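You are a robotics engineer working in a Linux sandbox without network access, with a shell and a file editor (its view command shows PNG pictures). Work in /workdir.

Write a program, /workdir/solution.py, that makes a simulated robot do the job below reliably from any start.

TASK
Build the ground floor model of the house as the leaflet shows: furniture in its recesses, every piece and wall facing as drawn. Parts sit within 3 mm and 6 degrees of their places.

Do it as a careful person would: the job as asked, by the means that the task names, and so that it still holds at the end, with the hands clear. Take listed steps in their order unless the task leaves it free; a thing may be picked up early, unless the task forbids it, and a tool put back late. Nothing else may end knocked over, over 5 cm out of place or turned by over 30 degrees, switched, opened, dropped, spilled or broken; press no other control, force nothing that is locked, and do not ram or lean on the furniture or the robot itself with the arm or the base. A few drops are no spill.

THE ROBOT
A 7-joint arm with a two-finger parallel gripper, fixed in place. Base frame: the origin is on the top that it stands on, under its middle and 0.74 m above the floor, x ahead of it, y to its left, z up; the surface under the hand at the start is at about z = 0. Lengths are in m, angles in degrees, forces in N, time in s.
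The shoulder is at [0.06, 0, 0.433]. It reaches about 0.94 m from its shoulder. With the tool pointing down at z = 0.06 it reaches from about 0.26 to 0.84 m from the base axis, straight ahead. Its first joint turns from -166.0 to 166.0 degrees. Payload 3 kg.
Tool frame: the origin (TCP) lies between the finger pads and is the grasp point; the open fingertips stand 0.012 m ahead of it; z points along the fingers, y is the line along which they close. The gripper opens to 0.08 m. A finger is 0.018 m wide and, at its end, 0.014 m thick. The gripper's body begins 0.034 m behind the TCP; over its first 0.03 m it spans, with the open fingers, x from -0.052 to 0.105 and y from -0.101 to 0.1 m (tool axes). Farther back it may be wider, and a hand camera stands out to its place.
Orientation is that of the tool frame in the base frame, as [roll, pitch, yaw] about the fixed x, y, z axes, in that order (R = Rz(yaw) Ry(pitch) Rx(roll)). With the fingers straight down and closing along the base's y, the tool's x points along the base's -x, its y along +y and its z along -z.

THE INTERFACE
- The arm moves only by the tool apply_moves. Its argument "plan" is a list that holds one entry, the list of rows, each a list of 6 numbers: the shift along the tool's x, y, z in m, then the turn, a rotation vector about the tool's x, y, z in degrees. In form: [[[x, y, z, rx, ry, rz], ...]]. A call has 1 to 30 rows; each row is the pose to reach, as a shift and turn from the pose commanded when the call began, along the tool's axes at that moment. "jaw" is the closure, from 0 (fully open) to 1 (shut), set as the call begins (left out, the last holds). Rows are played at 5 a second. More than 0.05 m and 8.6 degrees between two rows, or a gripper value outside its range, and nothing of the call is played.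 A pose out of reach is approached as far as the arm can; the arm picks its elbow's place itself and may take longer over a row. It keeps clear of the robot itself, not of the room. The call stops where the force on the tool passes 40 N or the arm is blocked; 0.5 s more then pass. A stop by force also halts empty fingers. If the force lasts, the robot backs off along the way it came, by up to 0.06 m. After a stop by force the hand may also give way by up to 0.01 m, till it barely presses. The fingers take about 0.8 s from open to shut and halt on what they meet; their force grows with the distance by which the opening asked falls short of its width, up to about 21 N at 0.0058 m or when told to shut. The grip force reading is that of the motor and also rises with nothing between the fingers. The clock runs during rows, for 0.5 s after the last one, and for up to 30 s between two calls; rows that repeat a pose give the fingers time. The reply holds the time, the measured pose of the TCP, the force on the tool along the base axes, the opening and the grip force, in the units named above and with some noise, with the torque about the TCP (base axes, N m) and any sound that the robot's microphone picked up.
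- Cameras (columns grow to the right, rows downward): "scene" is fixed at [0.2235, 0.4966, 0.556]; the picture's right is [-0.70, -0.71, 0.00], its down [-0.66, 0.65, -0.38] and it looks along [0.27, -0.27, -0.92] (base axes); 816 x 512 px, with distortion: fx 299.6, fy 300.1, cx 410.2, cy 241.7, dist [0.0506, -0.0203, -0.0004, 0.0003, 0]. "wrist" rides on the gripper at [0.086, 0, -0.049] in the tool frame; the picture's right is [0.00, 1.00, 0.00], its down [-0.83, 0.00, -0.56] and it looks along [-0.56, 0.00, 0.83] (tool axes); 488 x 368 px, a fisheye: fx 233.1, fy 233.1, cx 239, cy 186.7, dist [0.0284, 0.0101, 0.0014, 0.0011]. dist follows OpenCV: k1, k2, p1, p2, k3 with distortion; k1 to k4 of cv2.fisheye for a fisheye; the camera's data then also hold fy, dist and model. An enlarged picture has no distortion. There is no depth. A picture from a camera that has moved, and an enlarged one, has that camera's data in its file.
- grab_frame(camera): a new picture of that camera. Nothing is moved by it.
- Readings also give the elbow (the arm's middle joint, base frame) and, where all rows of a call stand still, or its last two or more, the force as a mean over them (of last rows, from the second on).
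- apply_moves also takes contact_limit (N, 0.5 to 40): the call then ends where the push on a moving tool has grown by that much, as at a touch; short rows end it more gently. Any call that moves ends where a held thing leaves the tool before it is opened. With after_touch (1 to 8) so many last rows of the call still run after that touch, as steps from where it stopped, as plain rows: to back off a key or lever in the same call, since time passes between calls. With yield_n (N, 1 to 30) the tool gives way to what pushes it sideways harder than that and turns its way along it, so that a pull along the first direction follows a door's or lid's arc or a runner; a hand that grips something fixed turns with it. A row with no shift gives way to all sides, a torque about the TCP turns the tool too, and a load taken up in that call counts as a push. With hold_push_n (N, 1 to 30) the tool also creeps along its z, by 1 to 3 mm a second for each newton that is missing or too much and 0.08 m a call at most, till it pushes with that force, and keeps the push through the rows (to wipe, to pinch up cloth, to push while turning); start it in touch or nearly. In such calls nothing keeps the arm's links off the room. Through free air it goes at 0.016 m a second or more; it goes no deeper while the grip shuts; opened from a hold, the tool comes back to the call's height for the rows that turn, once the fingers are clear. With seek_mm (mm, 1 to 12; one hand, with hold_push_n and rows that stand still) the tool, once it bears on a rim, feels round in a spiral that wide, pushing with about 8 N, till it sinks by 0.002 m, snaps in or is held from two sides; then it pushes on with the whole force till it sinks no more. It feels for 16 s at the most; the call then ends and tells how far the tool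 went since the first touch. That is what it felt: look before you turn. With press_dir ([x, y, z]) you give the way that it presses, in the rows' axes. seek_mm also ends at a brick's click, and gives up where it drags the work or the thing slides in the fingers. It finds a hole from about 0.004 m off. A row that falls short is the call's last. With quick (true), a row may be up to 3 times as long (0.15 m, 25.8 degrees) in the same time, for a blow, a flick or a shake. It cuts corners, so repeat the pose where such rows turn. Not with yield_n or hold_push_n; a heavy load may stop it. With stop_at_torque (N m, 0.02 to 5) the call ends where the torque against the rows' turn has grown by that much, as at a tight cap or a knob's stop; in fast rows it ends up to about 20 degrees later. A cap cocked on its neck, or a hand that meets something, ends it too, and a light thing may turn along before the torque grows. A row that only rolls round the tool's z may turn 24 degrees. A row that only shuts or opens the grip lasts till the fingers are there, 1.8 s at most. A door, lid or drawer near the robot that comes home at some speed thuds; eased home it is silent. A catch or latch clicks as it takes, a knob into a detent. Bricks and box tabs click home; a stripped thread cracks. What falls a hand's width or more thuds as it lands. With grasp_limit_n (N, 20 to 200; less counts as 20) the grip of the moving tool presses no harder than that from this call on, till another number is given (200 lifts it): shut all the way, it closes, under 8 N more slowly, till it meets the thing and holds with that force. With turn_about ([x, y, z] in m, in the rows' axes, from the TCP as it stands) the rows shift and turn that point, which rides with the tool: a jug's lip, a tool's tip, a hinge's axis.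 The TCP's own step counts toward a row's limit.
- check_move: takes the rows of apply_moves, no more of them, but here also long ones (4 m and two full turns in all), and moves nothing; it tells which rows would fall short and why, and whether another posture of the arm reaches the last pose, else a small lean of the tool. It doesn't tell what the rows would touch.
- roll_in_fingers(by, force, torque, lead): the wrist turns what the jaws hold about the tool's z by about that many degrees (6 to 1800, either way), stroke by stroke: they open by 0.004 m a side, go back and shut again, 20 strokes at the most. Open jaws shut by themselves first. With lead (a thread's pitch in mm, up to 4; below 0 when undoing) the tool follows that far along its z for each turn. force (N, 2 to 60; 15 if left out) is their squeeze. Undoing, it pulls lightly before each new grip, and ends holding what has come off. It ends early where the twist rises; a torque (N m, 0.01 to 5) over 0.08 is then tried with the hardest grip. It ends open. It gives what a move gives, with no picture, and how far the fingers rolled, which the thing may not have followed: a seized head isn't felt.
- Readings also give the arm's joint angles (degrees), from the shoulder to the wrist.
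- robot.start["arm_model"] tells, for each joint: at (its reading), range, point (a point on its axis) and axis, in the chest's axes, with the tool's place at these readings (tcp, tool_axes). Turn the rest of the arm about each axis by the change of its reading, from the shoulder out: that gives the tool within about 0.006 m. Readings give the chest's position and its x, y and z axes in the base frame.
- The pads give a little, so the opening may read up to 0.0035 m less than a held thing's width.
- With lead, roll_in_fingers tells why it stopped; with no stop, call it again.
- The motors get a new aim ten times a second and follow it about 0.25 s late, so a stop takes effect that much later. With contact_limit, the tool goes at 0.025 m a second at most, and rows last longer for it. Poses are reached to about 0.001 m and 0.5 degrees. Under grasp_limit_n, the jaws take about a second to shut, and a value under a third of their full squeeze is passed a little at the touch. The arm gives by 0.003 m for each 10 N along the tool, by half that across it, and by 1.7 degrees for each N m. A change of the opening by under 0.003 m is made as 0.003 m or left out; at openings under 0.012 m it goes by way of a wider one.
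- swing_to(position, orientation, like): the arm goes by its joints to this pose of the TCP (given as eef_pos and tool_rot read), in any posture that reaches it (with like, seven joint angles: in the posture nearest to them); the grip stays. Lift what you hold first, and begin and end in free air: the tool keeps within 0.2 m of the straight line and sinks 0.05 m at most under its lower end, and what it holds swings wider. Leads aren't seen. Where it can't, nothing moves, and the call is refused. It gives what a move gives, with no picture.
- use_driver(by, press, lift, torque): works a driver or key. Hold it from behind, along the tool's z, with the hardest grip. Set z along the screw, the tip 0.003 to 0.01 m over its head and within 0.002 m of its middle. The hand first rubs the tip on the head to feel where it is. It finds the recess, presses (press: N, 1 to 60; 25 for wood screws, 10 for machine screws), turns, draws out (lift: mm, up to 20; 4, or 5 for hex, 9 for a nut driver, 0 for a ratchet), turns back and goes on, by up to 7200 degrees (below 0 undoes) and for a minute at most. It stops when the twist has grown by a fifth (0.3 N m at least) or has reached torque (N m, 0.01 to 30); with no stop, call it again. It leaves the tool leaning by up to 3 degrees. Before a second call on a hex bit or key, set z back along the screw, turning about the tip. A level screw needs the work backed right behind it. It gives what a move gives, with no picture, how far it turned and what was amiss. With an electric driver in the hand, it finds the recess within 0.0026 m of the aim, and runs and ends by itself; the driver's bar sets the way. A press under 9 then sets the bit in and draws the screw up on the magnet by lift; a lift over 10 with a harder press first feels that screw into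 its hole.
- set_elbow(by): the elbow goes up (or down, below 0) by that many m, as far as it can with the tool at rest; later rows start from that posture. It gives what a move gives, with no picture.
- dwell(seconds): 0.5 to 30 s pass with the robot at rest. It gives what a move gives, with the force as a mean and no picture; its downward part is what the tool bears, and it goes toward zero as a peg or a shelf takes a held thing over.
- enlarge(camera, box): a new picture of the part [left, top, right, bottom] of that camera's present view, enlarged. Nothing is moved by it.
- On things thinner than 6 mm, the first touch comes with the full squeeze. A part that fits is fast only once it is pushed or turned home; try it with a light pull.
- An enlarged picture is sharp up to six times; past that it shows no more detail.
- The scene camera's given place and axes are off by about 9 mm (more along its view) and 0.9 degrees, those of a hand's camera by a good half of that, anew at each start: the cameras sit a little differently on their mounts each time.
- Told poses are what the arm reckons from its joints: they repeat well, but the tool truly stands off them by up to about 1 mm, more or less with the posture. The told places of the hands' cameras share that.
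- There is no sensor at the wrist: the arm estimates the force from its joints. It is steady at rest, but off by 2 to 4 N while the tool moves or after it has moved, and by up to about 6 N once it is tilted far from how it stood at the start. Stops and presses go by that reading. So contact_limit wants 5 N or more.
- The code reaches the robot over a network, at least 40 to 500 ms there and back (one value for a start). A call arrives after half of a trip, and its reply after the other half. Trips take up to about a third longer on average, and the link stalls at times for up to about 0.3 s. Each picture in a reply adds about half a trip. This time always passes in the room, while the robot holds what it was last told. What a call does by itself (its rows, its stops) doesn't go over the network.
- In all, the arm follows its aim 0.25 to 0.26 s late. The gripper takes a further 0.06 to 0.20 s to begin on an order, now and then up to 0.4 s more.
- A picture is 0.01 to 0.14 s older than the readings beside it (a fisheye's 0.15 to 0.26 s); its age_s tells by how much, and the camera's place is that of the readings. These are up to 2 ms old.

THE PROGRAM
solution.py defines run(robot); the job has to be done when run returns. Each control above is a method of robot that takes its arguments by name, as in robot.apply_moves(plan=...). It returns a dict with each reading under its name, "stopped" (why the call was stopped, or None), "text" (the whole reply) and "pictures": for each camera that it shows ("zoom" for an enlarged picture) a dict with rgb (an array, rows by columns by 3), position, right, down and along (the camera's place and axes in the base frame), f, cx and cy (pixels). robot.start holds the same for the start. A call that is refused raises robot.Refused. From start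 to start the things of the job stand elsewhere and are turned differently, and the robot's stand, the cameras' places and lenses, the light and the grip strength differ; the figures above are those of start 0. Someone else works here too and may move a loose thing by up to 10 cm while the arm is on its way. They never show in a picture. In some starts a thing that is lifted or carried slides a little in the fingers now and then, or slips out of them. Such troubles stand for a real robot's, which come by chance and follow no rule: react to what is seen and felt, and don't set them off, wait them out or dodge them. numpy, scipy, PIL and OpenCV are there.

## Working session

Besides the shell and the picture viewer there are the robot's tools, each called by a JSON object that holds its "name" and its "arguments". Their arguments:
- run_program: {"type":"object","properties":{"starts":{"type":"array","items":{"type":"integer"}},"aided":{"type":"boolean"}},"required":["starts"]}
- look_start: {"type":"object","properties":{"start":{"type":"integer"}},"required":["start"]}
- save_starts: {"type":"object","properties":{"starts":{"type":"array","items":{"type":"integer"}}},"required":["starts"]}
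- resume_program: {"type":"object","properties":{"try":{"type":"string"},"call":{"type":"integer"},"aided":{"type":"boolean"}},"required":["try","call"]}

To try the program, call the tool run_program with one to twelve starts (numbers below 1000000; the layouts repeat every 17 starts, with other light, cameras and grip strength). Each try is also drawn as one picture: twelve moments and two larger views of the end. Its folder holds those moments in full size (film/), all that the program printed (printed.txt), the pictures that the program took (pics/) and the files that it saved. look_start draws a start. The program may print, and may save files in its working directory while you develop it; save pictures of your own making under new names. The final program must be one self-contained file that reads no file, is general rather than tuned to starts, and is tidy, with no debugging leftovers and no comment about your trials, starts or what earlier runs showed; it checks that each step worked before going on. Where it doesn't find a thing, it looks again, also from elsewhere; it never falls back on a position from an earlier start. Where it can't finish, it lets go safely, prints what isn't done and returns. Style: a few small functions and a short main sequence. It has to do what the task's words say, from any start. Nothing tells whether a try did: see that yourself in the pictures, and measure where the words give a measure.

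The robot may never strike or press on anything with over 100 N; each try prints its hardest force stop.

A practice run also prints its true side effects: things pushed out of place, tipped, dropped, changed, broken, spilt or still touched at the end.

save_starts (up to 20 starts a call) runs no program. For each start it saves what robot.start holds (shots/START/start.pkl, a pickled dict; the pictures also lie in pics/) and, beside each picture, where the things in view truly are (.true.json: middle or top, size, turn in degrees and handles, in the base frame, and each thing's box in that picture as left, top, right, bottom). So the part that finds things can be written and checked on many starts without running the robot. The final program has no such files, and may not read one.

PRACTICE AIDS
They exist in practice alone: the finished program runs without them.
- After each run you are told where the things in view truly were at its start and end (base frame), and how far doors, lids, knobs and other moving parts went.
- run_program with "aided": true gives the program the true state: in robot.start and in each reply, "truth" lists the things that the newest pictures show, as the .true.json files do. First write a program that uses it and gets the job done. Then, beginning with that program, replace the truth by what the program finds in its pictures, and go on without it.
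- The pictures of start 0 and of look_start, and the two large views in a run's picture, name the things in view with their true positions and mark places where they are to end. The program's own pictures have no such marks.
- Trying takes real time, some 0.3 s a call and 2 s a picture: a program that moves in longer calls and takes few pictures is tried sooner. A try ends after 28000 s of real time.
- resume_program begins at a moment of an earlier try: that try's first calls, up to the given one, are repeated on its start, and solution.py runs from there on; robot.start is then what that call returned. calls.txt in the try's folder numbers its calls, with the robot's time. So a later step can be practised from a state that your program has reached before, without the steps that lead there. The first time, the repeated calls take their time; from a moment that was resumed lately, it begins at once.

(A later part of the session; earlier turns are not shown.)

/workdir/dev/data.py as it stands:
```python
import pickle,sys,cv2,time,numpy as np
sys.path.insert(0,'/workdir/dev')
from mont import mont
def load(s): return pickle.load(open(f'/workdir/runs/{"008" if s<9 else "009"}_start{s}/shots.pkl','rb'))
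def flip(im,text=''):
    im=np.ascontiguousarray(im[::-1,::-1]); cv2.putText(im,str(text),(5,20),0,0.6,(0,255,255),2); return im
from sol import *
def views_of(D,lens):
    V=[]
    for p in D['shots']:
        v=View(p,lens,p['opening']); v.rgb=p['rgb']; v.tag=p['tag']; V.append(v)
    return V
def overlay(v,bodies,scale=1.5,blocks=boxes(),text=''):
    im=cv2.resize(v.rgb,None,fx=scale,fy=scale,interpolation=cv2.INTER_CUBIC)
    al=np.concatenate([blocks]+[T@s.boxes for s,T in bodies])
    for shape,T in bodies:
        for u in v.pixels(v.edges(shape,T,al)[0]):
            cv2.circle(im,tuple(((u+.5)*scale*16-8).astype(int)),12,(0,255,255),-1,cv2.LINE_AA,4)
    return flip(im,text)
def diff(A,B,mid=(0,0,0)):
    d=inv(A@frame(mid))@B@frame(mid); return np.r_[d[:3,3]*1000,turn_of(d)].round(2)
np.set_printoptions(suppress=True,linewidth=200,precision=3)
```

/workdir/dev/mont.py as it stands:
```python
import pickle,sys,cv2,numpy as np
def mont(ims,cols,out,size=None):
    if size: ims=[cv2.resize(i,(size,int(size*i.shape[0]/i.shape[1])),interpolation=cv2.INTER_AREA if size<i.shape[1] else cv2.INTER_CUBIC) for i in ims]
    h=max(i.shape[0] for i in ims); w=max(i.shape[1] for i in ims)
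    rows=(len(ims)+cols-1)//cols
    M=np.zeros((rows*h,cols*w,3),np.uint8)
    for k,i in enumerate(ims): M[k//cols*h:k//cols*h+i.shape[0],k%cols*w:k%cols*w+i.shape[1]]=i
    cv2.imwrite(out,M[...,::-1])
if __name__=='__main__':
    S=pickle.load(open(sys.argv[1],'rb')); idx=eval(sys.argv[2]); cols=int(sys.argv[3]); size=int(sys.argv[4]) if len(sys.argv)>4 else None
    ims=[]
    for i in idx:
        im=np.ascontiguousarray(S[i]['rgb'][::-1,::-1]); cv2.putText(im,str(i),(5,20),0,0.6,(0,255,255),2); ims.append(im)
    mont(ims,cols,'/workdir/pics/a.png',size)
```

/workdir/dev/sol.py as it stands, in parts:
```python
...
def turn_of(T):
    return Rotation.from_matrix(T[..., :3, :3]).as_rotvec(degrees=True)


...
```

```bash
cd /workdir; python3 - <<'E'
import sys; sys.path.insert(0,'dev')
from data import *
import glob
o=pickle.load(open(glob.glob('runs/013*/track.pkl')[0],'rb')); G0=o[0][1]
def w(A,B): return np.r_[(B[:3,3]-A[:3,3])*1e3,turn_of(B@inv(A))]
last=None
for tag,G,M,q in o:
    if tag=='jump': print(tag,w(G,M).round(1)); continue
    m=w(G0,M)
    if last is None or abs(m-last).max()>.11: print(tag,w(G0,G).round(2)[int(tag[-1])] if tag!='travel' else '',m.round(1),q)
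    last=m
E
```

```text
travel  [ 0.1 -0.1 -0.3  0.2 -0.  -0.3] [ 34.7  20.1   0.9 140.4  -0.3  19.3  16. ]
sweep0 0.51 [ 1.1 -0.1 -0.1  0.2 -0.  -0.3] [ 34.6  20.2   0.9 140.3  -0.3  19.4  16. ]
sweep0 1.19 [ 2.  -0.2 -0.3  0.2 -0.  -0.3] [ 34.5  20.3   0.9 140.2  -0.3  19.4  15.9]
sweep0 2.04 [ 3.1 -0.6 -0.2  0.2 -0.  -0.3] [ 34.4  20.4   0.9 140.   -0.3  19.5  15.8]
sweep0 2.72 [ 4.  -0.6 -0.4  0.2 -0.  -0.3] [ 34.4  20.4   0.9 139.9  -0.3  19.6  15.7]
sweep0 0.0 [ 1.4 -0.5  0.6  0.2 -0.  -0.3] [ 34.5  20.1   0.9 140.3  -0.3  19.5  15.9]
sweep1 0.85 [ 1.4  0.6  0.5  0.2 -0.  -0.3] [ 34.6  20.2   0.9 140.2  -0.3  19.6  16. ]
sweep1 1.7 [ 0.9  1.8  0.6  0.2 -0.  -0.3] [ 34.7  20.2   0.9 140.2  -0.3  19.5  16.2]
sweep1 2.38 [ 1.   2.8  0.5  0.2 -0.  -0.3] [ 34.8  20.3   0.9 140.   -0.3  19.6  16.3]
sweep1 0.0 [ 1.6 -0.3  0.4  0.2 -0.  -0.3] [ 34.5  20.2   0.9 140.3  -0.3  19.5  15.9]
sweep2 0.68 [ 1.5 -0.3  1.3  0.2 -0.  -0.3] [ 34.5  20.    0.9 140.3  -0.3  19.6  15.9]
sweep2 1.53 [ 1.6 -0.2  2.3  0.2 -0.  -0.3] [ 34.5  19.9   0.9 140.3  -0.3  19.7  15.9]
sweep2 2.38 [ 1.5 -0.2  3.   0.2 -0.  -0.3] [ 34.5  19.7   0.9 140.3  -0.3  19.9  15.9]
sweep2 0.0 [ 1.6 -0.3  0.8  0.2 -0.  -0.3] [ 34.5  20.1   0.9 140.2  -0.3  19.5  16. ]
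sweep3 0.63 [ 1.6 -0.4  0.8  0.8 -0.   0.2] [ 33.9  20.1   1.5 140.5   0.2  19.   14.9]
sweep3 1.17 [ 1.6 -0.5  0.8  1.2 -0.2  0.2] [ 33.3  20.    2.  140.7   0.7  18.4  14.3]
sweep3 -0.0 [ 1.6 -0.4  0.6  0.   0.   0.2] [ 34.6  20.2   0.8 140.2  -0.7  19.7  15.8]
sweep4 0.45 [ 1.5 -0.3  0.6  0.1  0.6  0.2] [ 34.1  20.2   1.3 139.9  -0.1  20.2  15.2]
sweep4 0.99 [ 1.6 -0.2  0.6 -0.3  1.1  0.2] [ 34.1  20.3   1.3 139.4  -0.1  21.3  15.2]
sweep4 0.0 [ 1.4 -0.3  0.6  0.   0.   0.2] [ 34.6  20.1   0.8 140.2  -0.7  19.7  15.8]
sweep5 0.63 [ 1.4 -0.3  0.6  0.   0.   0.7] [ 34.5  20.2   0.9 140.2  -0.8  19.7  15.4]
sweep5 1.08 [ 1.4 -0.3  0.5 -0.   0.   1.2] [ 34.4  20.2   1.  140.2  -0.9  19.7  15. ]
sweep5 -0.0 [ 1.4 -0.3  0.5 -0.   0.   0.2] [ 34.6  20.2   0.8 140.2  -0.7  19.7  15.8]
jump [ 1.5  0.6  1.1 -0.1 -0.1  0. ]
jump [ 1.6  0.2  0.8  0.2 -0.2 -0.1]
jump [ 1.5 -0.2  0.6 -0.  -0.4 -0.1]
jump [ 1.2 -0.2  0.5 -0.3 -0.   0.1]
jump [ 1.8  0.2  0.9 -0.1 -0.3  0.1]
jump [ 1.6  0.   0.5 -0.4 -0.2  0.1]
jump [ 1.  -0.2  0.9  0.  -0.2  0. ]
jump [ 0.9 -0.1  0.3 -0.1  0.   0. ]
jump [ 1.5 -0.1  0.4 -0.1  0.  -0.2]
jump [ 1.6  0.1  0.4 -0.2  0.2 -0.2]
jump [ 1.7 -0.3  0.6  0.1 -0.3  0. ]
jump [ 1.1 -0.1  0.7 -0.1 -0.2 -0.2]
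jump [ 1.1 -0.1  0.5  0.1 -0.3 -0.2]
jump [ 1.2  0.3  0.5 -0.2 -0.  -0.1]
jump [ 1.5  0.   0.8 -0.1 -0.   0. ]
jump [ 1.7 -0.3  0.2 -0.  -0.1  0.2]
jump [ 1.3 -0.3  0.4  0.   0.  -0.1]
jump [ 0.9  0.1  0.4 -0.2 -0.2  0.1]
jump [ 1.4  0.1  0.3  0.2 -0.1 -0. ]
jump [ 1.1  0.2  0.3 -0.2 -0.2 -0.2]
jump [ 1.   0.2  0.8 -0.3 -0.2 -0.2]
jump [ 1.   0.6  0.7 -0.2 -0.3  0.1]
jump [ 1.4  0.1  0.6 -0.2 -0.2  0.2]
jump [ 1.2 -0.   0.7 -0.   0.1 -0. ]
jump [ 1.   0.3  0.8 -0.1 -0.1 -0.1]
jump [ 1.2  0.4 -0.1 -0.1 -0.2  0.1]
jump [ 1.3 -0.2  0.6 -0.  -0.1 -0.2]
jump [ 0.8 -0.2  1.   0.1 -0.1  0.1]
jump [ 1.1 -0.1  0.7 -0.1  0.   0.2]
jump [ 0.9 -0.2  0.8  0.1  0.  -0.1]
```

```bash
cd /workdir && cat build && wc -l src/*.py && cat src/00* src/10_geometry.py src/20_things.py
```

```text
#!/bin/bash
cd /workdir; cat src/*.py > solution.py; cp solution.py dev/sol.py
for h in "$@"; do cat dev/hook_$h.py >> solution.py; done
python3 -c "import ast;ast.parse(open('/workdir/solution.py').read())"
  207 src/10_geometry.py
   94 src/20_things.py
  211 src/30_vision.py
  104 src/40_arm.py
  104 src/50_bench.py
  162 src/60_finding.py
  142 src/70_gripping.py
  102 src/80_placing.py
   54 src/90_main.py
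 1180 total
"""Builds the ground floor of the house model.

Every thing is a set of coloured blocks whose edges are fitted to enlarged pictures of the hand camera.
Poses are 4 x 4 matrices in the base frame; a box is a pose whose axes are scaled to its half sizes.
"""
import collections
import functools
import itertools

import cv2
import numpy as np
from numpy.linalg import inv, norm
from scipy.optimize import least_squares
from scipy.spatial.transform import Rotation

MM = 1e-3
RANDOM = np.random.default_rng(0)


class Trouble(Exception):
    """A step did not work."""


# ---------------------------------------------------------------- geometry

def frame(place=(0, 0, 0), turn=(0, 0, 0)):
    """Pose(s) from a place and a rotation vector in degrees."""
    place, turn = np.broadcast_arrays(np.asarray(place, float), np.asarray(turn, float))
    T = np.tile(np.eye(4), place.shape[:-1] + (1, 1))
    T[..., :3, :3] = Rotation.from_rotvec(np.array(turn).reshape(-1, 3), degrees=True).as_matrix().reshape(turn.shape + (3,))
    T[..., :3, 3] = place
    return T


def turned(axis, degrees):
    return frame(turn=np.multiply.outer(degrees, np.eye(3)['xyz'.index(axis)]))


def raised(T, height):
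    return frame((0, 0, height)) @ T


def turn_of(T):
    return Rotation.from_matrix(T[..., :3, :3]).as_rotvec(degrees=True)


def heading_of(T):
    return np.degrees(np.arctan2(T[1, 0], T[0, 0]))


def apply(T, points):
    return points @ np.swapaxes(T[..., :3, :3], -1, -2) + (T[:, None, :3, 3] if T.ndim > 2 else T[:3, 3])


def unit(v):
    return v / (norm(v, axis=-1, keepdims=True) + 1e-12)


def between(A, B, share):
    """The poses at these shares of the straight way from A to B."""
    step = inv(A) @ B
    return A @ frame(np.multiply.outer(share, step[:3, 3]), np.multiply.outer(share, turn_of(step)))


def combined(*groups):
    """All products of one pose from each group."""
    return functools.reduce(lambda A, B: (A[:, None] @ B).reshape(-1, 4, 4), [np.reshape(g, (-1, 4, 4)) for g in groups])


def sphere(count):
    """Directions spread evenly all round."""
    z, turn = np.linspace(1, -1, count), np.arange(count) * np.pi * (3 - 5 ** 0.5)
    return np.c_[np.sqrt(1 - z * z)[:, None] * np.c_[np.cos(turn), np.sin(turn)], z]


def grid(*axes):
    return np.stack(np.meshgrid(*axes), -1).reshape(-1, len(axes))


def boxes(*spans):
    """Boxes from (x0, x1, y0, y1, z0, z1) in mm."""
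    spans = np.reshape(spans, (-1, 3, 2)) * MM
    B = frame(spans.mean(2))
    B[:, :3, :3] *= np.diff(spans)[:, None, :, 0] / 2
    return B


def clearance(movers, fixed, far=0.03):
    """For each row of moving boxes, a lower bound of its gap to the fixed boxes (separating axes)."""
    half = norm(fixed[:, :3, :3], axis=1)
    inside = np.einsum('fij,nkfi->nkfj', fixed[:, :3, :3] / half[:, None], movers[:, :, None, :3, 3] - fixed[:, :3, 3])
    rough = norm(np.maximum(abs(inside) - half, 0), axis=3) - norm(movers[..., :3, :3], axis=(2, 3))[..., None]
    n, k, f = np.nonzero(rough < far)
    A, B = np.swapaxes(movers[n, k], 1, 2)[..., :3], np.swapaxes(fixed[f], 1, 2)[..., :3]
    crossed = np.cross(A[:, :3, None], B[:, None, :3]).reshape(-1, 9, 3) + 1e-11
    axes = np.concatenate([A[:, :3], B[:, :3], crossed], 1)
    axes /= norm(axes, axis=2, keepdims=True)
    spans = abs(axes @ np.swapaxes(np.concatenate([A[:, 3:] - B[:, 3:], A[:, :3], B[:, :3]], 1), 1, 2))
    gaps = np.full(len(movers), far)
    np.minimum.at(gaps, n, (spans[..., 0] - spans[..., 1:].sum(2)).max(1))
    return gaps


def hidden(eye, points, blocks):
    """Which points lie behind these boxes, seen from the eye."""
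    back = inv(blocks)
    start = back[:, :3, :3] @ eye + back[:, :3, 3]
    pace = 1 / (back[:, :3, :3] @ (points - eye).T + 1e-9)
    middle, half = -start[..., None] * pace, abs(pace)
    enter, leave = (middle - half).max(1), (middle + half).min(1)
    return ((enter < leave - 1e-6) & (leave > 0) & (enter < 1 - 0.4 * MM / norm(points - eye, axis=1))).any(0)


def carve(box, hole):
    """What is left of a span (3 x 2) without the hole, as spans."""
    box, rest = box.copy(), []
    if (np.minimum(box[:, 1], hole[:, 1]) <= np.maximum(box[:, 0], hole[:, 0])).any():
        return [box]
    for axis in (2, 1, 0):
        for side, sign in ((0, 1), (1, -1)):
            if sign * box[axis, side] < sign * hole[axis, side]:
                rest.append(box.copy())
                rest[-1][axis, 1 - side] = box[axis, side] = hole[axis, side]
    return rest


class Shape:
    """Blocks (colour, x0, x1, y0, y1, z0, z1) in mm; a later one replaces earlier ones, and no colour cuts a hole.

    Edges and faces are sampled about every `step` mm. `rounding` is the radius of the edges above the plinth.
    """

    def __init__(self, step, *blocks, rounding=0.0):
        self.blocks, solids = blocks, []
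        for number, (colour, *span) in enumerate(blocks, 1):
            span = np.reshape(span, (3, 2)).astype(float)
            solids = [(n, s) for n, old in solids for s in carve(old, span)] + [(number, span)] * bool(colour)
        self.numbers = np.array([n for n, _ in solids])
        self.boxes = boxes(*[s for _, s in solids])
        self.low, self.high = np.array([s for _, s in solids]).transpose(2, 0, 1) * MM
        low, high = self.low.min(0), self.high.max(0)
        self.size, self.middle, self.hull = high - low, (high + low) / 2, boxes(np.c_[low, high] / MM)
        self.corners = np.array([[a[0], b[1], c[2]] for pair in zip(self.low, self.high)
                                 for a, b, c in itertools.product(pair, repeat=3)])
        cuts = [np.unique(np.r_[self.low[:, a], self.high[:, a]]) for a in range(3)]
        counts = np.ceil(self.size / step / MM).astype(int)
        runs = [np.linspace(low[a], high[a], 2 * counts[a] + 1)[1::2] + 0.03 * MM for a in range(3)]
        self.edges, self.along, self.inward = map(np.vstack, zip(*[self.edges_along(a, cuts, runs) for a in range(3)]))
        self.faces, self.normals, owners = map(np.concatenate, zip(*[self.faces_across(a, cuts, runs) for a in range(3)]))
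        self.tints = np.array([list(PAINT).index(colour or 'base') for colour, *_ in blocks])[owners]
        self.step, self.inward = step * MM, self.inward * rounding * MM * (self.edges[:, 2:] > 3.5 * MM)

    def gap(self, A, B):
        """How far its corners move between two poses."""
        return norm(apply(A @ self.hull[0], CUBE) - apply(B @ self.hull[0], CUBE), axis=-1).max(-1)

    def block_at(self, points):
        return (((points[:, None] > self.low) & (points[:, None] < self.high)).all(2) * self.numbers).max(1)

    def edges_along(self, axis, cuts, runs):
        """Points on creases and seams, their direction, and at outer creases the way into the block."""
        P = grid(*[runs[a] if a == axis else cuts[a] for a in range(3)])
        around = np.roll([[0, 1, 1], [0, 1, -1], [0, -1, -1], [0, -1, 1]], axis, 1)
        ring = np.array([self.block_at(P + 1e-6 * way) for way in around])
        filled = (ring > 0).sum(0)
        real = (filled % 2 == 1) | (filled == 2) & (ring.sum(0) != 2 * ring.max(0))
        inward = ((ring > 0) & (filled == 1)).T @ around.astype(float)
        return P[real], np.tile(np.eye(3)[axis], (real.sum(), 1)), inward[real]

    def faces_across(self, axis, cuts, runs):
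        """Points on the faces, their normals and the index of their block."""
        P = grid(*[cuts[a] if a == axis else runs[a] for a in range(3)])
        under, over = (self.block_at(P + sign * 1e-6 * np.eye(3)[axis]) for sign in (-1, 1))
        real = (under > 0) != (over > 0)
        return P[real], np.outer(np.sign(under - over), np.eye(3)[axis])[real], (under + over - 1)[real]

    def outline(self, eye):
        """The edge points where they show from the eye (a rounded edge lies inside the sharp one), and which are crisp."""
        across = unit(np.cross(self.along, self.edges - eye))
        depth = across * self.inward
        grazed = abs(depth.sum(1)) > abs(depth).sum(1) - 1e-9
        radius = abs(self.inward).max(1, keepdims=True)
        out = np.where(grazed[:, None], -np.sign(depth.sum(1))[:, None] * across, -unit(self.inward))
        return self.edges + self.inward + radius * out, grazed | (radius[:, 0] < MM)

    def sketches(self):
        """For each of the WAYS of looking at it: points on edges along x, y and z, on faces, and 1 mm farther along
        those edges; and the paints of the face points."""
        points, tints, rarity = [], [], np.bincount(self.tints)[self.tints] ** -0.6
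        for way in WAYS:
            eye = self.middle + 0.35 * way
            edges = [RANDOM.permutation(np.flatnonzero(self.along[:, axis]))[:150] for axis in range(3)]
            edges = np.concatenate([np.resize(some[~hidden(eye, self.edges[some], self.boxes)], FACES) for some in edges])
            faces = np.argsort(-(self.normals @ way - 0.1) * rarity / RANDOM.exponential(size=len(rarity)))[:120]
            faces = np.resize(faces[~hidden(eye, self.faces[faces], self.boxes)], FACES)
            outline = self.outline(eye)[0][edges]
            points.append(np.r_[outline, self.faces[faces], outline + self.along[edges] * MM])
            tints.append(self.tints[faces])
        return np.float32(points), np.array(tints)


WAYS, EDGES, FACES = sphere(300), 72, 24
CUBE = grid([-1, 1], [-1, 1], [-1, 1])
RESTS = frame(turn=[[0, 0, 0], [90, 0, 0], [-90, 0, 0], [0, 90, 0], [0, -90, 0], [180, 0, 0]])


# ---------------------------------------------------------------- the kit, as the leaflet shows it

def both(colour, x0, x1, *rest):
    return (colour, x0, x1, *rest), (colour, -x1, -x0, *rest)


def hollow(x, y, length, width, z0, z1):
    return None, x - length / 2, x + length / 2, y - width / 2, y + width / 2, z0, z1


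def wall(colour, length, height, slots, *openings):
    """Long walls are notched from above, cross walls slotted from below."""
    span = (34.5, 63) if height == 63 else (0, 29)
    return Shape(3, (colour, -length / 2, length / 2, -3, 3, 0, height), *[hollow(x, 0, 7.2, 6, *span) for x in slots],
                 *[(None, x0, x1, -3, 3, z0, z1) for x0, x1, z0, z1 in openings])


def board(*holders):
    blocks = [('board', -120, 120, -125, 125, 0, 8)]
    for x, y, length, width in holders:
        blocks += [('board', *hollow(x, y, length + 10, width + 10, 8, 17)[1:]), hollow(x, y, length, width, 8, 17)]
    return Shape(6, *blocks)


@functools.cache
def rack(name, walls):
    """A board with these walls in their holders, as plain slabs."""
    slabs = [(c, x0, x1, y + y0, y + y1, 8, 8 + z1) for part, y in RACKS[name].items() if part in walls
             for c, x0, x1, y0, y1, _, z1 in SHAPES[part].blocks[:1]]
    return Shape(6, *SHAPES[name].blocks, *slabs)


# Log brightness, log red/green and log green/blue, each against those of the base's wood.
PAINT = {'base': (0, 0, 0), 'board': (0.1, -0.07, -0.05), 'paper': (0.3, -0.15, -0.23), 'beige': (-0.23, -0.04, -0.09),
         'teak': (-0.5, 0.27, 0.17), 'rug': (-0.85, 0.13, -0.42), 'pane': (-0.25, -0.12, -0.17), 'cream': (-0.22, -0.04, -0.08),
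         'steel': (-0.3, -0.12, -0.26), 'grey': (-0.44, -0.14, -0.27), 'yellow': (-0.1, -0.05, 0.25),
         'white': (0.2, -0.12, -0.21), 'red': (-0.4, 0.36, -0.07), 'green': (-0.35, -0.31, 0.03),
         'purple': (-0.52, 0.11, -0.4), 'blue': (-0.4, -0.24, -0.34)}
# Scales a difference of tones by how much light and shade change it.
SHADE = np.float32([[1.8, 0, 0], [4.5, 9, 0], [1.5, -3.5, 6]])
SHAPES = {
    'base': Shape(3, ('base', -122, 122, -95, 95, 0, 18), *[hollow(0, y, 228, 7.2, 11, 18) for y in (76.1, -8, -76.1)],
                  hollow(66.1, 53.1, 49.6, 29.6, 14, 18), hollow(18.1, 58.1, 21.6, 19.6, 14, 18),
                  hollow(-48, 33.2, 63.6, 39.6, 14, 18), hollow(79, -42, 27.6, 55.6, 14, 18),
                  hollow(-48, -58, 69.6, 21.6, 14, 18)),
    'sofa': Shape(1.5, ('beige', -24, 24, -14, 14, 0, 3), ('beige', -18, 18, -14, 6, 3, 15.7), ('beige', -24, 24, 6, 14, 3, 32.2),
                  *both('beige', 18, 24, -14, 6, 3, 24), rounding=2),
    'table': Shape(1.5, ('rug', -31, 31, -19, 19, 0, 3), ('teak', -28, 28, -15, 15, 24.5, 29.2),
                   *both('teak', 21.8, 25.2, 9.4, 12.6, 3, 24.5), *both('teak', 21.8, 25.2, -12.6, -9.4, 3, 24.5)),
    'cabinet': Shape(1.5, ('teak', -10, 10, -9, 9, 0, 3.1), ('teak', -7.9, 7.9, -6.4, 6.4, 3.1, 57.4),
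                     ('pane', -5.6, 5.6, -6.4, -6.3, 7, 28.7), ('pane', -5.6, 5.6, -6.4, -6.3, 32.3, 53.9)),
    'kitchen': Shape(1.5, ('cream', -34, 34, -10, 10, 0, 3), ('cream', -34, 34, -10, 9, 3, 29.7), ('teak', -34, 34, -10, 10, 29.7, 32.7),
                     ('steel', -6, 18, -6.5, 6.5, 32.6, 32.7), ('steel', -33.9, -13, 8.9, 9, 3.3, 29.7)),
    'staircase': Shape(1.5, ('grey', -13, 13, -27, 27, 0, 3),
                       *[('grey', -13, 13, 9 * k - 27, 9 * k - 18, 3, 11.1 + 8.1 * k) for k in range(6)], rounding=0.5),
    'lounge wall': wall('yellow', 226, 63, (-100, 100), (46, 86, 37, 56)),
    'spine wall': wall('white', 226, 63, (-100, 20, 100), (34, 58, 7, 54)),
    'front door wall': wall('red', 226, 63, (-100, 20, 100), (-76, -24, 37, 56), (36, 60, 7, 54)),
    'kitchen wall': wall('green', 94, 56, (-34, 34), (-12, 12, 0, 45)),
    'patio door wall': wall('purple', 178, 56, (-76, -8, 76), (12, 56.5, 0, 45)),
    'gable wall': wall('blue', 178, 56, (-76, -8, 76), (22, 46, 30, 47)),
    'long board': board(*[(0, y, 228, 7.6) for y in (5, 55, 105)]),
    'cross board': board((0, 5, 96, 7.6), (0, 55, 180, 7.6), (0, 105, 180, 7.6), (-78, -77, 21.6, 19.6)),
    'leaflet': Shape(8, ('paper', -210, 210, 0, 2, 0, 297)),
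}
RACKS = {'long board': {'front door wall': 5, 'spine wall': 55, 'lounge wall': 105},
         'cross board': {'kitchen wall': 5, 'patio door wall': 55, 'gable wall': 105}}
PLACES = {name: frame(np.multiply(place, MM), (0, 0, yaw)) for name, place, yaw in (
    ('sofa', (66.1, 53.1, 14), 0), ('table', (-48, 33.2, 14), 0), ('cabinet', (18.1, 58.1, 14), 0),
    ('kitchen', (-48, -58, 14), 0), ('staircase', (79, -42, 14), 0),
    ('lounge wall', (0, 76.1, 11), 0), ('spine wall', (0, -8, 11), 0), ('front door wall', (0, -76.1, 11), 0),
    ('kitchen wall', (20, -42, 18), 90), ('patio door wall', (-100, 0, 18), 90), ('gable wall', (100, 0, 18), 90))}
SYMMETRIC = 'table', 'kitchen wall'
# A part that could be taken for a bit of another comes after it.
SEARCH_ORDER = *RACKS['long board'], *RACKS['cross board'], 'table', 'staircase', 'sofa', 'kitchen', 'cabinet'

CAMERA = frame((0.086, 0, -0.049), (0, -34.15, 0)) @ turned('z', 90)
SHOULDER = np.array([0.06, 0, 0.433])
TABLE_TOP = boxes((-1500, 1500, -1500, 1500, -100, 0))
# The robot's plate with its foot, the robot's own column, and the pole beside it.
STAND = boxes((-210, 146, -135, 216, 67, 101), (-125, 125, -125, 125, 0, 67), (-100, 135, -95, 95, 100, 130),
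              (-70, 130, -75, 75, 130, 245), (-5, 125, -65, 65, 245, 540), (-196, -130, 132, 198, 100, 900))
BEHIND_LEAFLET = boxes((-215, 215, -3, 130, 0, 300))
HAND = ((-22, 22, -102, 102, -50, -34), (-27, 27, -102, 102, -80, -50), (-32, 32, -104, 106, -155, -80),
        (-52, -25, -18, 18, -83, -44), (74, 113, -15, 15, -87, -45), (30, 85, -7, 7, -103, -68), (-45, 45, -45, 45, -290, -112))


def fingers(opening, margin=0):
    """Spans of the two fingers, which flare out toward the hand."""
    y = opening / MM / 2
    return [(-w - margin, w + margin, *sorted((side * (y + a - margin), side * (y + b))), z0, z1 + margin) for side in (1, -1)
            for w, a, b, z0, z1 in ((9, 0, 14, -8, 12), (10, 4, 20, -17, -8), (11, 4, 27, -36, -17))]

cat: 'src/00*': No such file or directory
```

```bash
cd /workdir && cat src/30_vision.py src/40_arm.py
```

```text
# ---------------------------------------------------------------- seeing

class View:
    """A picture as log brightness and two log colour ratios, with the camera's pose and the fingers in it."""

    def __init__(self, picture, lens, opening):
        self.told = frame(picture['position'])
        self.told[:3, :3] = Rotation.from_matrix(np.c_[picture['right'], picture['down'], picture['along']]).as_matrix()
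        self.lens, self.f, self.centre = lens, picture['f'], np.array([picture['cx'], picture['cy']]) - 0.4
        self.size = np.array(picture['rgb'].shape[1::-1])
        self.fingers = self.told @ inv(CAMERA) @ boxes(*fingers(opening, 0.6))
        r, g, b = np.log(cv2.GaussianBlur(picture['rgb'].astype('f4'), (0, 0), 0.8) + 12).transpose(2, 0, 1)
        self.tone = np.dstack([(r + g + b) / 3, r - g, g - b])

    @property
    def pose(self):
        return self.told @ self.lens.mount

    @property
    def eye(self):
        return self.pose[:3, 3]

    def pixels(self, points):
        Y = apply(inv(self.pose), points)
        return Y[..., :2] / np.maximum(Y[..., 2:], MM) * self.f + self.centre

    def sees(self, points, blocks=boxes()):
        u = self.pixels(points)
        seen = ((u > 3) & (u < self.size - 4)).all(1)
        seen[seen] = ~hidden(self.eye, points[seen], np.concatenate([self.fingers, blocks]))
        return seen

    def tones(self, u):
        return cv2.remap(self.tone, u.astype('f4').reshape(len(u), -1, 2), None, cv2.INTER_LINEAR,
                         borderMode=cv2.BORDER_REPLICATE).reshape(*u.shape[:-1], 3)

    def edges(self, shape, T, blocks):
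        """The shape's edge points that are in view, their directions and how far they can be trusted."""
        points, crisp = shape.outline(apply(inv(T), self.eye))
        seen = self.sees(apply(T, shape.edges), np.concatenate([T @ shape.boxes, blocks]))
        return apply(T, points[seen]), shape.along[seen] @ T[:3, :3].T, np.where(crisp[seen], 1, 0.3)

    def offsets(self, points, along, reach):
        """For edge points: the normal in the picture, how many pixels off the nearest edge is, and how clear."""
        u = self.pixels(points)
        tangent = unit(self.pixels(points + along * MM) - u)
        normal, k = tangent[:, ::-1] * [1, -1], np.arange(-int(reach) - 2, int(reach) + 3)
        strip = self.tones(u[:, None, None] + k[:, None, None] * normal[:, None, None]
                           + np.arange(-3, 4, 1.5)[:, None] * tangent[:, None, None]).mean(2)
        slope = norm(strip[:, 2:] - strip[:, :-2], axis=2)
        left, mid, right = slope[:, :-2], slope[:, 1:-1], slope[:, 2:]
        peak = (mid >= left) & (mid > right)
        best = (peak * mid / (mid + 0.06) * np.exp(-1.5 * (k[2:-2] / reach) ** 2)).argmax(1)
        left, mid, right, peak = (a[np.arange(len(u)), best] for a in (left, mid, right, peak))
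        offset = k[2:-2][best] + peak * (left - right) / np.minimum(2 * (left + right) - 4 * mid, -1e-6)
        return normal, offset, peak * mid ** 2 / (mid ** 2 + 0.04 ** 2)

    def clues(self, known):
        """Maps of how clear an edge runs in each of eight directions, then of how like each paint the picture is.

        The edges of known things (shapes and poses) are left out, and what they cover is NaN.
        """
        dx, dy = (cv2.Sobel(self.tone, -1, *order, scale=1 / 8) for order in ((1, 0), (0, 1)))
        double = (dy * dy - dx * dx).sum(2), -2 * (dx * dy).sum(2)
        power, turn = np.hypot(*double), np.arctan2(double[1], double[0])
        clear = power / (power + 0.025 ** 2)
        blocks = np.concatenate([STAND] + [T @ shape.boxes for shape, T in known])
        for shape, T in known:
            points, along, _ = self.edges(shape, T, blocks)
            ends = np.stack([self.pixels(points + sign * shape.step * along / 2) for sign in (-1, 1)], 1)
            cv2.polylines(clear, ends.round().astype(np.int32), False, 0, 4)
        lines = [clear * np.maximum(np.cos(turn - k * np.pi / 4), 0) ** 2 for k in range(8)]
        tone = (self.tone - np.float32(self.lens.cast)) @ SHADE
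        paints = [np.exp(-((tone - np.float32(paint) @ SHADE) ** 2).sum(2)) for paint in PAINT.values()]
        u = grid(*[np.linspace(1.5, n - 2.5, 120) for n in self.size])
        rays = np.c_[(u - self.centre) / self.f, np.ones(len(u))] @ self.pose[:3, :3].T
        floor = self.eye + rays * (self.eye[2] - 0.025) / np.maximum(-rays[:, 2:], 0.01)
        covered = hidden(self.eye, floor, np.concatenate([self.fingers, blocks[blocks[:, 2, 3] + abs(blocks[:, 2, :3]).sum(1) > 0.025]]))
        return np.float32(lines + paints), cv2.resize(cv2.dilate(np.uint8(covered).reshape(120, 120), None), self.size.tolist()) > 0

    def likeness(self, shape, poses, clues, slack):
        """For each pose and each quarter of its sketch: how well that agrees with the clues, and how much of it is in view."""
        result, (clues, covered) = np.zeros((2, 4, len(poses))), clues
        C = np.float32(inv(self.pose) @ poses)
        middle = C[:, :3, :3] @ shape.middle + C[:, :3, 3]
        rim = self.size / 2 / self.f * middle[:, 2:] + norm(shape.size) / 4
        near = np.flatnonzero((abs(middle[:, :2] - (self.size / 2 - self.centre) / self.f * middle[:, 2:]) < rim).all(1) & (middle[:, 2] > 0.05))
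        if not len(near):
            return result
        radius = slack * self.f / np.median(middle[near, 2])
        width = 2 * int(radius * 0.7) + 1
        lines = np.array([cv2.blur(cv2.dilate(m, np.ones((width, width))), (width, width)) for m in clues[:8]])
        maps = np.r_[lines - 0.7 * lines.mean(0), clues[8:]]
        maps[:, covered] = np.nan
        points, tints = shape.sketches
        for batch in np.array_split(near, len(near) // 2000 + 1):
            way = (np.einsum('nij,ni->nj', C[batch, :3, :3], -middle[batch]) @ WAYS.T).argmax(1)
            Y = C[batch, :3, :3] @ points[way].transpose(0, 2, 1) + C[batch, :3, 3:]
            u = Y[:, :2] * (self.f / np.maximum(Y[:, 2:], 0.01)) + np.float32(self.centre[:, None] + 0.5)
            u, run = u[..., :-EDGES], u[..., -EDGES:] - u[..., :EDGES]
            layer = np.c_[(np.arctan2(run[:, 1], run[:, 0]) * (8 / np.pi) + 16.5).astype(int) % 8, tints[way] + 8]
            x, y = u.astype(int).transpose(1, 0, 2)
            value = maps.take((layer * self.size[1] + y) * self.size[0] + x, mode='clip')
            inside = (x >= 0) & (y >= 0) & (x < self.size[0]) & (y < self.size[1]) & ~np.isnan(value)
            result[..., batch] = [a.reshape(len(a), 4, -1).mean(2).T for a in (np.where(inside, value, 0), inside)]
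        return result


def distinct(shape, poses, scores, count, gap):
    """The best poses, of which no two are within the gap of each other, and not all at one place."""
    order = np.argsort(-scores)[:6000]
    corners, merit, kept = apply(poses[order] @ shape.hull[0], CUBE[[0, 3, 5]]), scores[order], []
    while merit.any() and len(kept) < count:
        kept.append(merit.argmax())
        away = corners - corners[kept[-1]]
        merit = merit * (norm(away, axis=2).max(1) > gap) * np.where(norm(away.mean(1), axis=1) < 0.04, 1 - 1.5 / count, 1)
    return poses[order[kept]], scores[order[kept]]


def search(shape, poses, views, known, spread, settle=lambda poses: poses, count=60):
    """The poses that look most like the pictures, best first, and their scores.

    They are sought within about `spread` (mm along, degrees about the base axes) of the given ones.
    """
    clues, spread = [view.clues(known) for view in views], np.array(spread, float)
    while True:
        poses, slack = settle(poses), spread[0] * MM
        agreement, share = np.sum([view.likeness(shape, poses, c, slack) for view, c in zip(views, clues)], 0)
        parts = np.maximum(agreement / (share + 0.4), 0) + [[0.03], [0.03], [0.03], [0.1]]
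        poses, scores = distinct(shape, poses, parts[:3].prod(0) ** (1 / 3) * parts[3] ** 0.7, count, max(3 * slack, 6 * MM))
        if slack < 1.5 * MM:
            return poses, scores
        spread, count = spread * 0.65, max(8, count * 2 // 3)
        nudge = RANDOM.normal(size=(120, len(poses), 6)) * spread * (np.arange(120) > 0)[:, None, None]
        middles = poses[:, :3, :3] @ shape.middle + poses[:, :3, 3]
        poses = (frame(middles + nudge[..., :3] * MM, nudge[..., 3:]) @ frame(-middles) @ poses).reshape(-1, 4, 4)


def fit(shape, T, views, blocks=boxes(), reaches=(10, 7, 5, 3, 2, 2), give=(20, 20, 20, 20, 20, 20)):
    """Moves the shape till its edges lie on those of the pictures.

    `give` is how far it is likely to be off, in mm along and in degrees about its own axes.
    Returns the pose and the share of its edges that were found.
    """
    stiffness, total = 1 / (np.multiply(give, [MM] * 3 + [np.radians(1)] * 3)) ** 2, np.zeros(6)
    for reach in reaches:
        rows, centred = [np.zeros((0, 9))], T @ frame(shape.middle)
        for view in views:
            points, along, trust = view.edges(shape, T, blocks)
            if len(points):
                normal, offset, weight = view.offsets(points, along, reach)
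                Y = apply(inv(view.pose), points)
                pull = np.c_[normal, -(normal * Y[:, :2]).sum(1) / Y[:, 2]] * view.f / Y[:, 2:] @ view.pose[:3, :3].T @ T[:3, :3]
                rows.append(np.c_[pull, np.cross(apply(inv(centred), points), pull), offset, weight * trust, trust])
        rows = np.vstack(rows)
        J, offset, weight, step = rows[:, :6], rows[:, 6], rows[:, 7], np.zeros(6)
        for _ in range(4):
            W = 0.2 * weight / (1 + ((offset - J @ step) / (0.3 * reach)) ** 2)
            step = np.linalg.solve(J.T * W @ J + np.diag(stiffness), J.T * W @ offset - stiffness * total)
        total += step
        T = centred @ frame(step[:3], np.degrees(step[3:])) @ frame(-shape.middle)
    return T, (weight * np.exp(-(offset - J @ step) ** 2 / 2)).sum() / (rows[:, 8].sum() + 10)


def evidence(shape, T, views, blocks):
    """How well the pictures bear out this pose, 0 to 1: by edges in all three directions, and by smooth faces of the
    right paint. A paint with little area counts for more; what is hidden counts a little against it."""
    faces, normals, likes, tints = apply(T, shape.faces), shape.normals @ T[:3, :3].T, [[]], [np.zeros(0, int)]
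    found, due = np.zeros(3), np.full(3, 3.0)
    for view in views:
        points, along, trust = view.edges(shape, T, blocks)
        due += 0.08 * ((~hidden(view.eye, apply(T, shape.edges), T @ shape.boxes)).sum() - len(points))
        if len(points):
            _, offset, weight = view.offsets(points, along, 2)
            axis = abs(along @ T[:3, :3]).argmax(1)
            found += np.bincount(axis, trust * weight * np.exp(-offset ** 2 / 2), 3)
            due += np.bincount(axis, trust, 3)
        seen = (normals * unit(view.eye - faces)).sum(1) > 0.2
        seen[seen] = view.sees(faces[seen], np.concatenate([blocks, T @ shape.boxes]))
        if seen.any():
            tints.append(shape.tints[seen])
            tones = view.tones(view.pixels(faces[seen, None]) + 1.5 * CUBE[::2, :2])
            off = tones.mean(1) - view.lens.cast - np.array([*PAINT.values()])[tints[-1]]
            likes.append(np.exp(-0.6 * ((off @ SHADE) ** 2).sum(1)) / (1 + tones[..., 0].var(1) / 0.04 ** 2))
    tints = np.concatenate(tints)
    weights = np.bincount(tints)[tints] ** -0.6
    edges = np.exp(np.average(np.log(found / due + 0.01), weights=due ** 0.5))
    return edges * (np.concatenate(likes) @ weights / (weights.sum() + 1e-9)) ** 0.7


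class Lens:
    """How the hand camera differs from what is told: its seat on the mount, and its colour cast."""

    def __init__(self):
        self.mount, self.cast = np.eye(4), np.array([4.85, 0.21, 0.31])

    def calibrate(self, views, poses):
        """Finds the mount that makes these sightings of the base agree; returns the base's pose and the misfit."""
        told = np.array([view.told for view in views])
        seen = inv(told @ self.mount) @ poses
        level = frame((*poses[0][:2, 3], 0), (0, 0, heading_of(poses[0])))

        def misfit(x):
            off = inv(level @ frame(x[6:9] * MM, x[9:])) @ told @ frame(x[:3] * MM, x[3:6]) @ seen
            return np.r_[(np.c_[off[:, :3, 3] / MM, turn_of(off)] / [0.5, 0.5, 0.7, 0.25, 0.25, 0.1]).ravel(),
                         x / [4, 4, 9, 0.5, 0.5, 0.5, 50, 50, 0.7, 0.1, 0.1, 10]]
        x = least_squares(misfit, np.zeros(12), loss='soft_l1', f_scale=2).x
        self.mount = frame(x[:3] * MM, x[3:6])
        return level @ frame(x[6:9] * MM, x[9:]), np.sqrt(np.mean(misfit(x) ** 2))


# ---------------------------------------------------------------- the arm

def reading(reply):
    T = frame(reply['eef_pos'])
    T[:3, :3] = Rotation.from_euler('xyz', reply['tool_rot'], degrees=True).as_matrix()
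    return T


class Arm:
    """Kinematics, clearance and moves. `pose` is the tool's pose, `load` the boxes of what it holds."""

    def __init__(self, robot):
        model = robot.start['arm_model']
        self.robot, self.rest, self.trim, self.lens = robot, reading(robot.start), np.eye(4), Lens()
        self.at, (self.least, self.most) = np.array(model['at']), np.array(model['range']).T
        self.points, self.axes = np.add(model['point'], robot.start['chest position']), unit(np.array(model['axis']))
        self.note(robot.start)

    def note(self, reply):
        self.reply, self.pose, self.joints = reply, reading(reply) @ self.trim, np.array(reply['joint angles'])
        self.opening = reply['grip_width']

    def links(self, joints):
        """Tool poses and the points and axes of the joints, for rows of joint angles."""
        T, points, axes = np.tile(np.eye(4), (len(joints), 1, 1)), [], []
        for point, axis, angle in zip(self.points, self.axes, (joints - self.at).T):
            points.append(T[:, :3, :3] @ point + T[:, :3, 3])
            axes.append(T[:, :3, :3] @ axis)
            T = T @ frame(point, np.outer(angle, axis)) @ frame(-point)
        return T @ self.rest, np.stack(points, 1), np.stack(axes, 1)

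    def solve(self, goals, seed=None):
        """Joint angles for these tool poses, elbow up, and how many degrees they keep from their limits."""
        if seed is None:
            seed = np.tile([0.0, 20, 0, 110, 0, 50, 0], (len(goals), 1))
            seed[:, 0] = np.degrees(np.arctan2(*(goals[:, :2, 3] - 0.2 * goals[:, :2, 2] - SHOULDER[:2]).T[::-1]))
            seed[:, 6] = (turn_of(inv(self.links(seed)[0]) @ goals)[:, 2] + 225) % 360 - 225
        joints = np.array(np.broadcast_to(seed, (len(goals), 7)))
        for round_ in range(24):
            T, points, axes = self.links(joints)
            miss = np.c_[goals[:, :3, 3] - T[:, :3, 3], 0.3 * np.radians(turn_of(goals @ inv(T)))]
            J = np.concatenate([np.cross(axes, T[:, None, :3, 3] - points), 0.3 * axes], 2)
            wish = np.radians(joints * [0, 0, -0.3, 0, 0, 0, 0]) * (round_ < 16)
            push = np.linalg.solve(np.swapaxes(J, 1, 2) @ J + 2e-4 * np.eye(6), (miss - np.einsum('nj,njk->nk', wish, J))[..., None])
            step = np.degrees(wish + (J @ push)[..., 0])
            joints += step / np.maximum(1, abs(step).max(1, keepdims=True) / 25)
            joints[:, :6] = np.clip(joints[:, :6], self.least[:6], self.most[:6])
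        spare = np.minimum(joints - self.least, self.most - joints) - [0, 0, 0, 24, 0, 0, 0] * (joints < 90)
        return joints, np.where(norm(miss, axis=1) < 0.5 * MM, spare.min(1), -99)

    def limbs(self, joints):
        """Boxes round the wrist and the forearm."""
        _, points, axes = self.links(joints)
        forearm = points[:, 4] - points[:, 3]
        B = np.stack([frame(points[:, 5]), frame(points[:, 4] - forearm * 0.6)], 1)
        B[:, 0, :3, :3] = np.stack([0.056 * axes[:, 6], 0.1 * axes[:, 5], 0.056 * np.cross(axes[:, 5], axes[:, 6])], 2)
        B[:, 1, :3, :3] = np.stack([0.4 * forearm, 0.08 * axes[:, 3], 0.07 * unit(np.cross(forearm, axes[:, 3]))], 2)
        return B

    def move(self, goals, step=0.04, **options):
        """Takes the tool through these poses in rows of `step`; tells whether it got there unstopped."""
        path = [self.pose]
        for goal in np.reshape(goals, (-1, 4, 4)):
            way = inv(path[-1]) @ goal
            count = int(max(norm(way[:3, 3]) / step, norm(turn_of(way)) / min(8, 400 * step))) + 1
            path += list(between(path[-1], goal, np.arange(1, count + 1) / count))
        path += path[-1:] * 3
        for first in range(0, len(path) - 1, 30):
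            rows = inv(path[first]) @ np.array(path[first + 1:first + 31])
            self.note(self.robot.apply_moves(plan=[np.c_[rows[:, :3, 3], turn_of(rows)].tolist()], **options))
            if self.reply['stopped'] or 'out of reach' in self.reply['text']:
                return False
        return True

    def grip(self, opening):
        jaw = float(np.clip(1 - opening / 0.08, 0, 1))
        self.note(self.robot.apply_moves(plan=[[[0.0] * 6] * 6], jaw=jaw))

    def settle_elbow(self, joints):
        """The arm picks its own posture on the way; brings it back to the planned one."""
        if abs(self.joints - joints).max() > 12:
            try:
                self.note(self.robot.swing_to(position=self.reply['eef_pos'], orientation=self.reply['tool_rot'],
                                              like=joints.tolist()))
                self.note(self.robot.dwell(seconds=0.5))
            except self.robot.Refused:
                pass

    def picture(self, points):
        """An enlarged picture of the hand camera that takes in these points."""
        wrist = self.robot.start['pictures']['wrist']
        Y = apply(inv(self.pose @ CAMERA @ self.lens.mount), points)
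        angle = np.arctan2(norm(Y[:, :2], axis=1), Y[:, 2])[:, None]
        u = unit(Y[:, :2]) * angle * (1 + wrist['dist'][0] * angle ** 2) * wrist['f'] + [wrist['cx'], wrist['cy']]
        size = np.array(wrist['rgb'].shape[1::-1])
        low = np.clip(u.min(0), 0, size - 60)
        high = np.clip(u.max(0), low + 60, size)
        zoom = self.robot.enlarge(camera='wrist', box=[int(v) for v in (*low, *high)])['pictures']['zoom']
        view = View(zoom, self.lens, self.opening)
        self.pose = view.told @ inv(CAMERA)
        self.trim = inv(reading(self.reply)) @ self.pose
        return view
```

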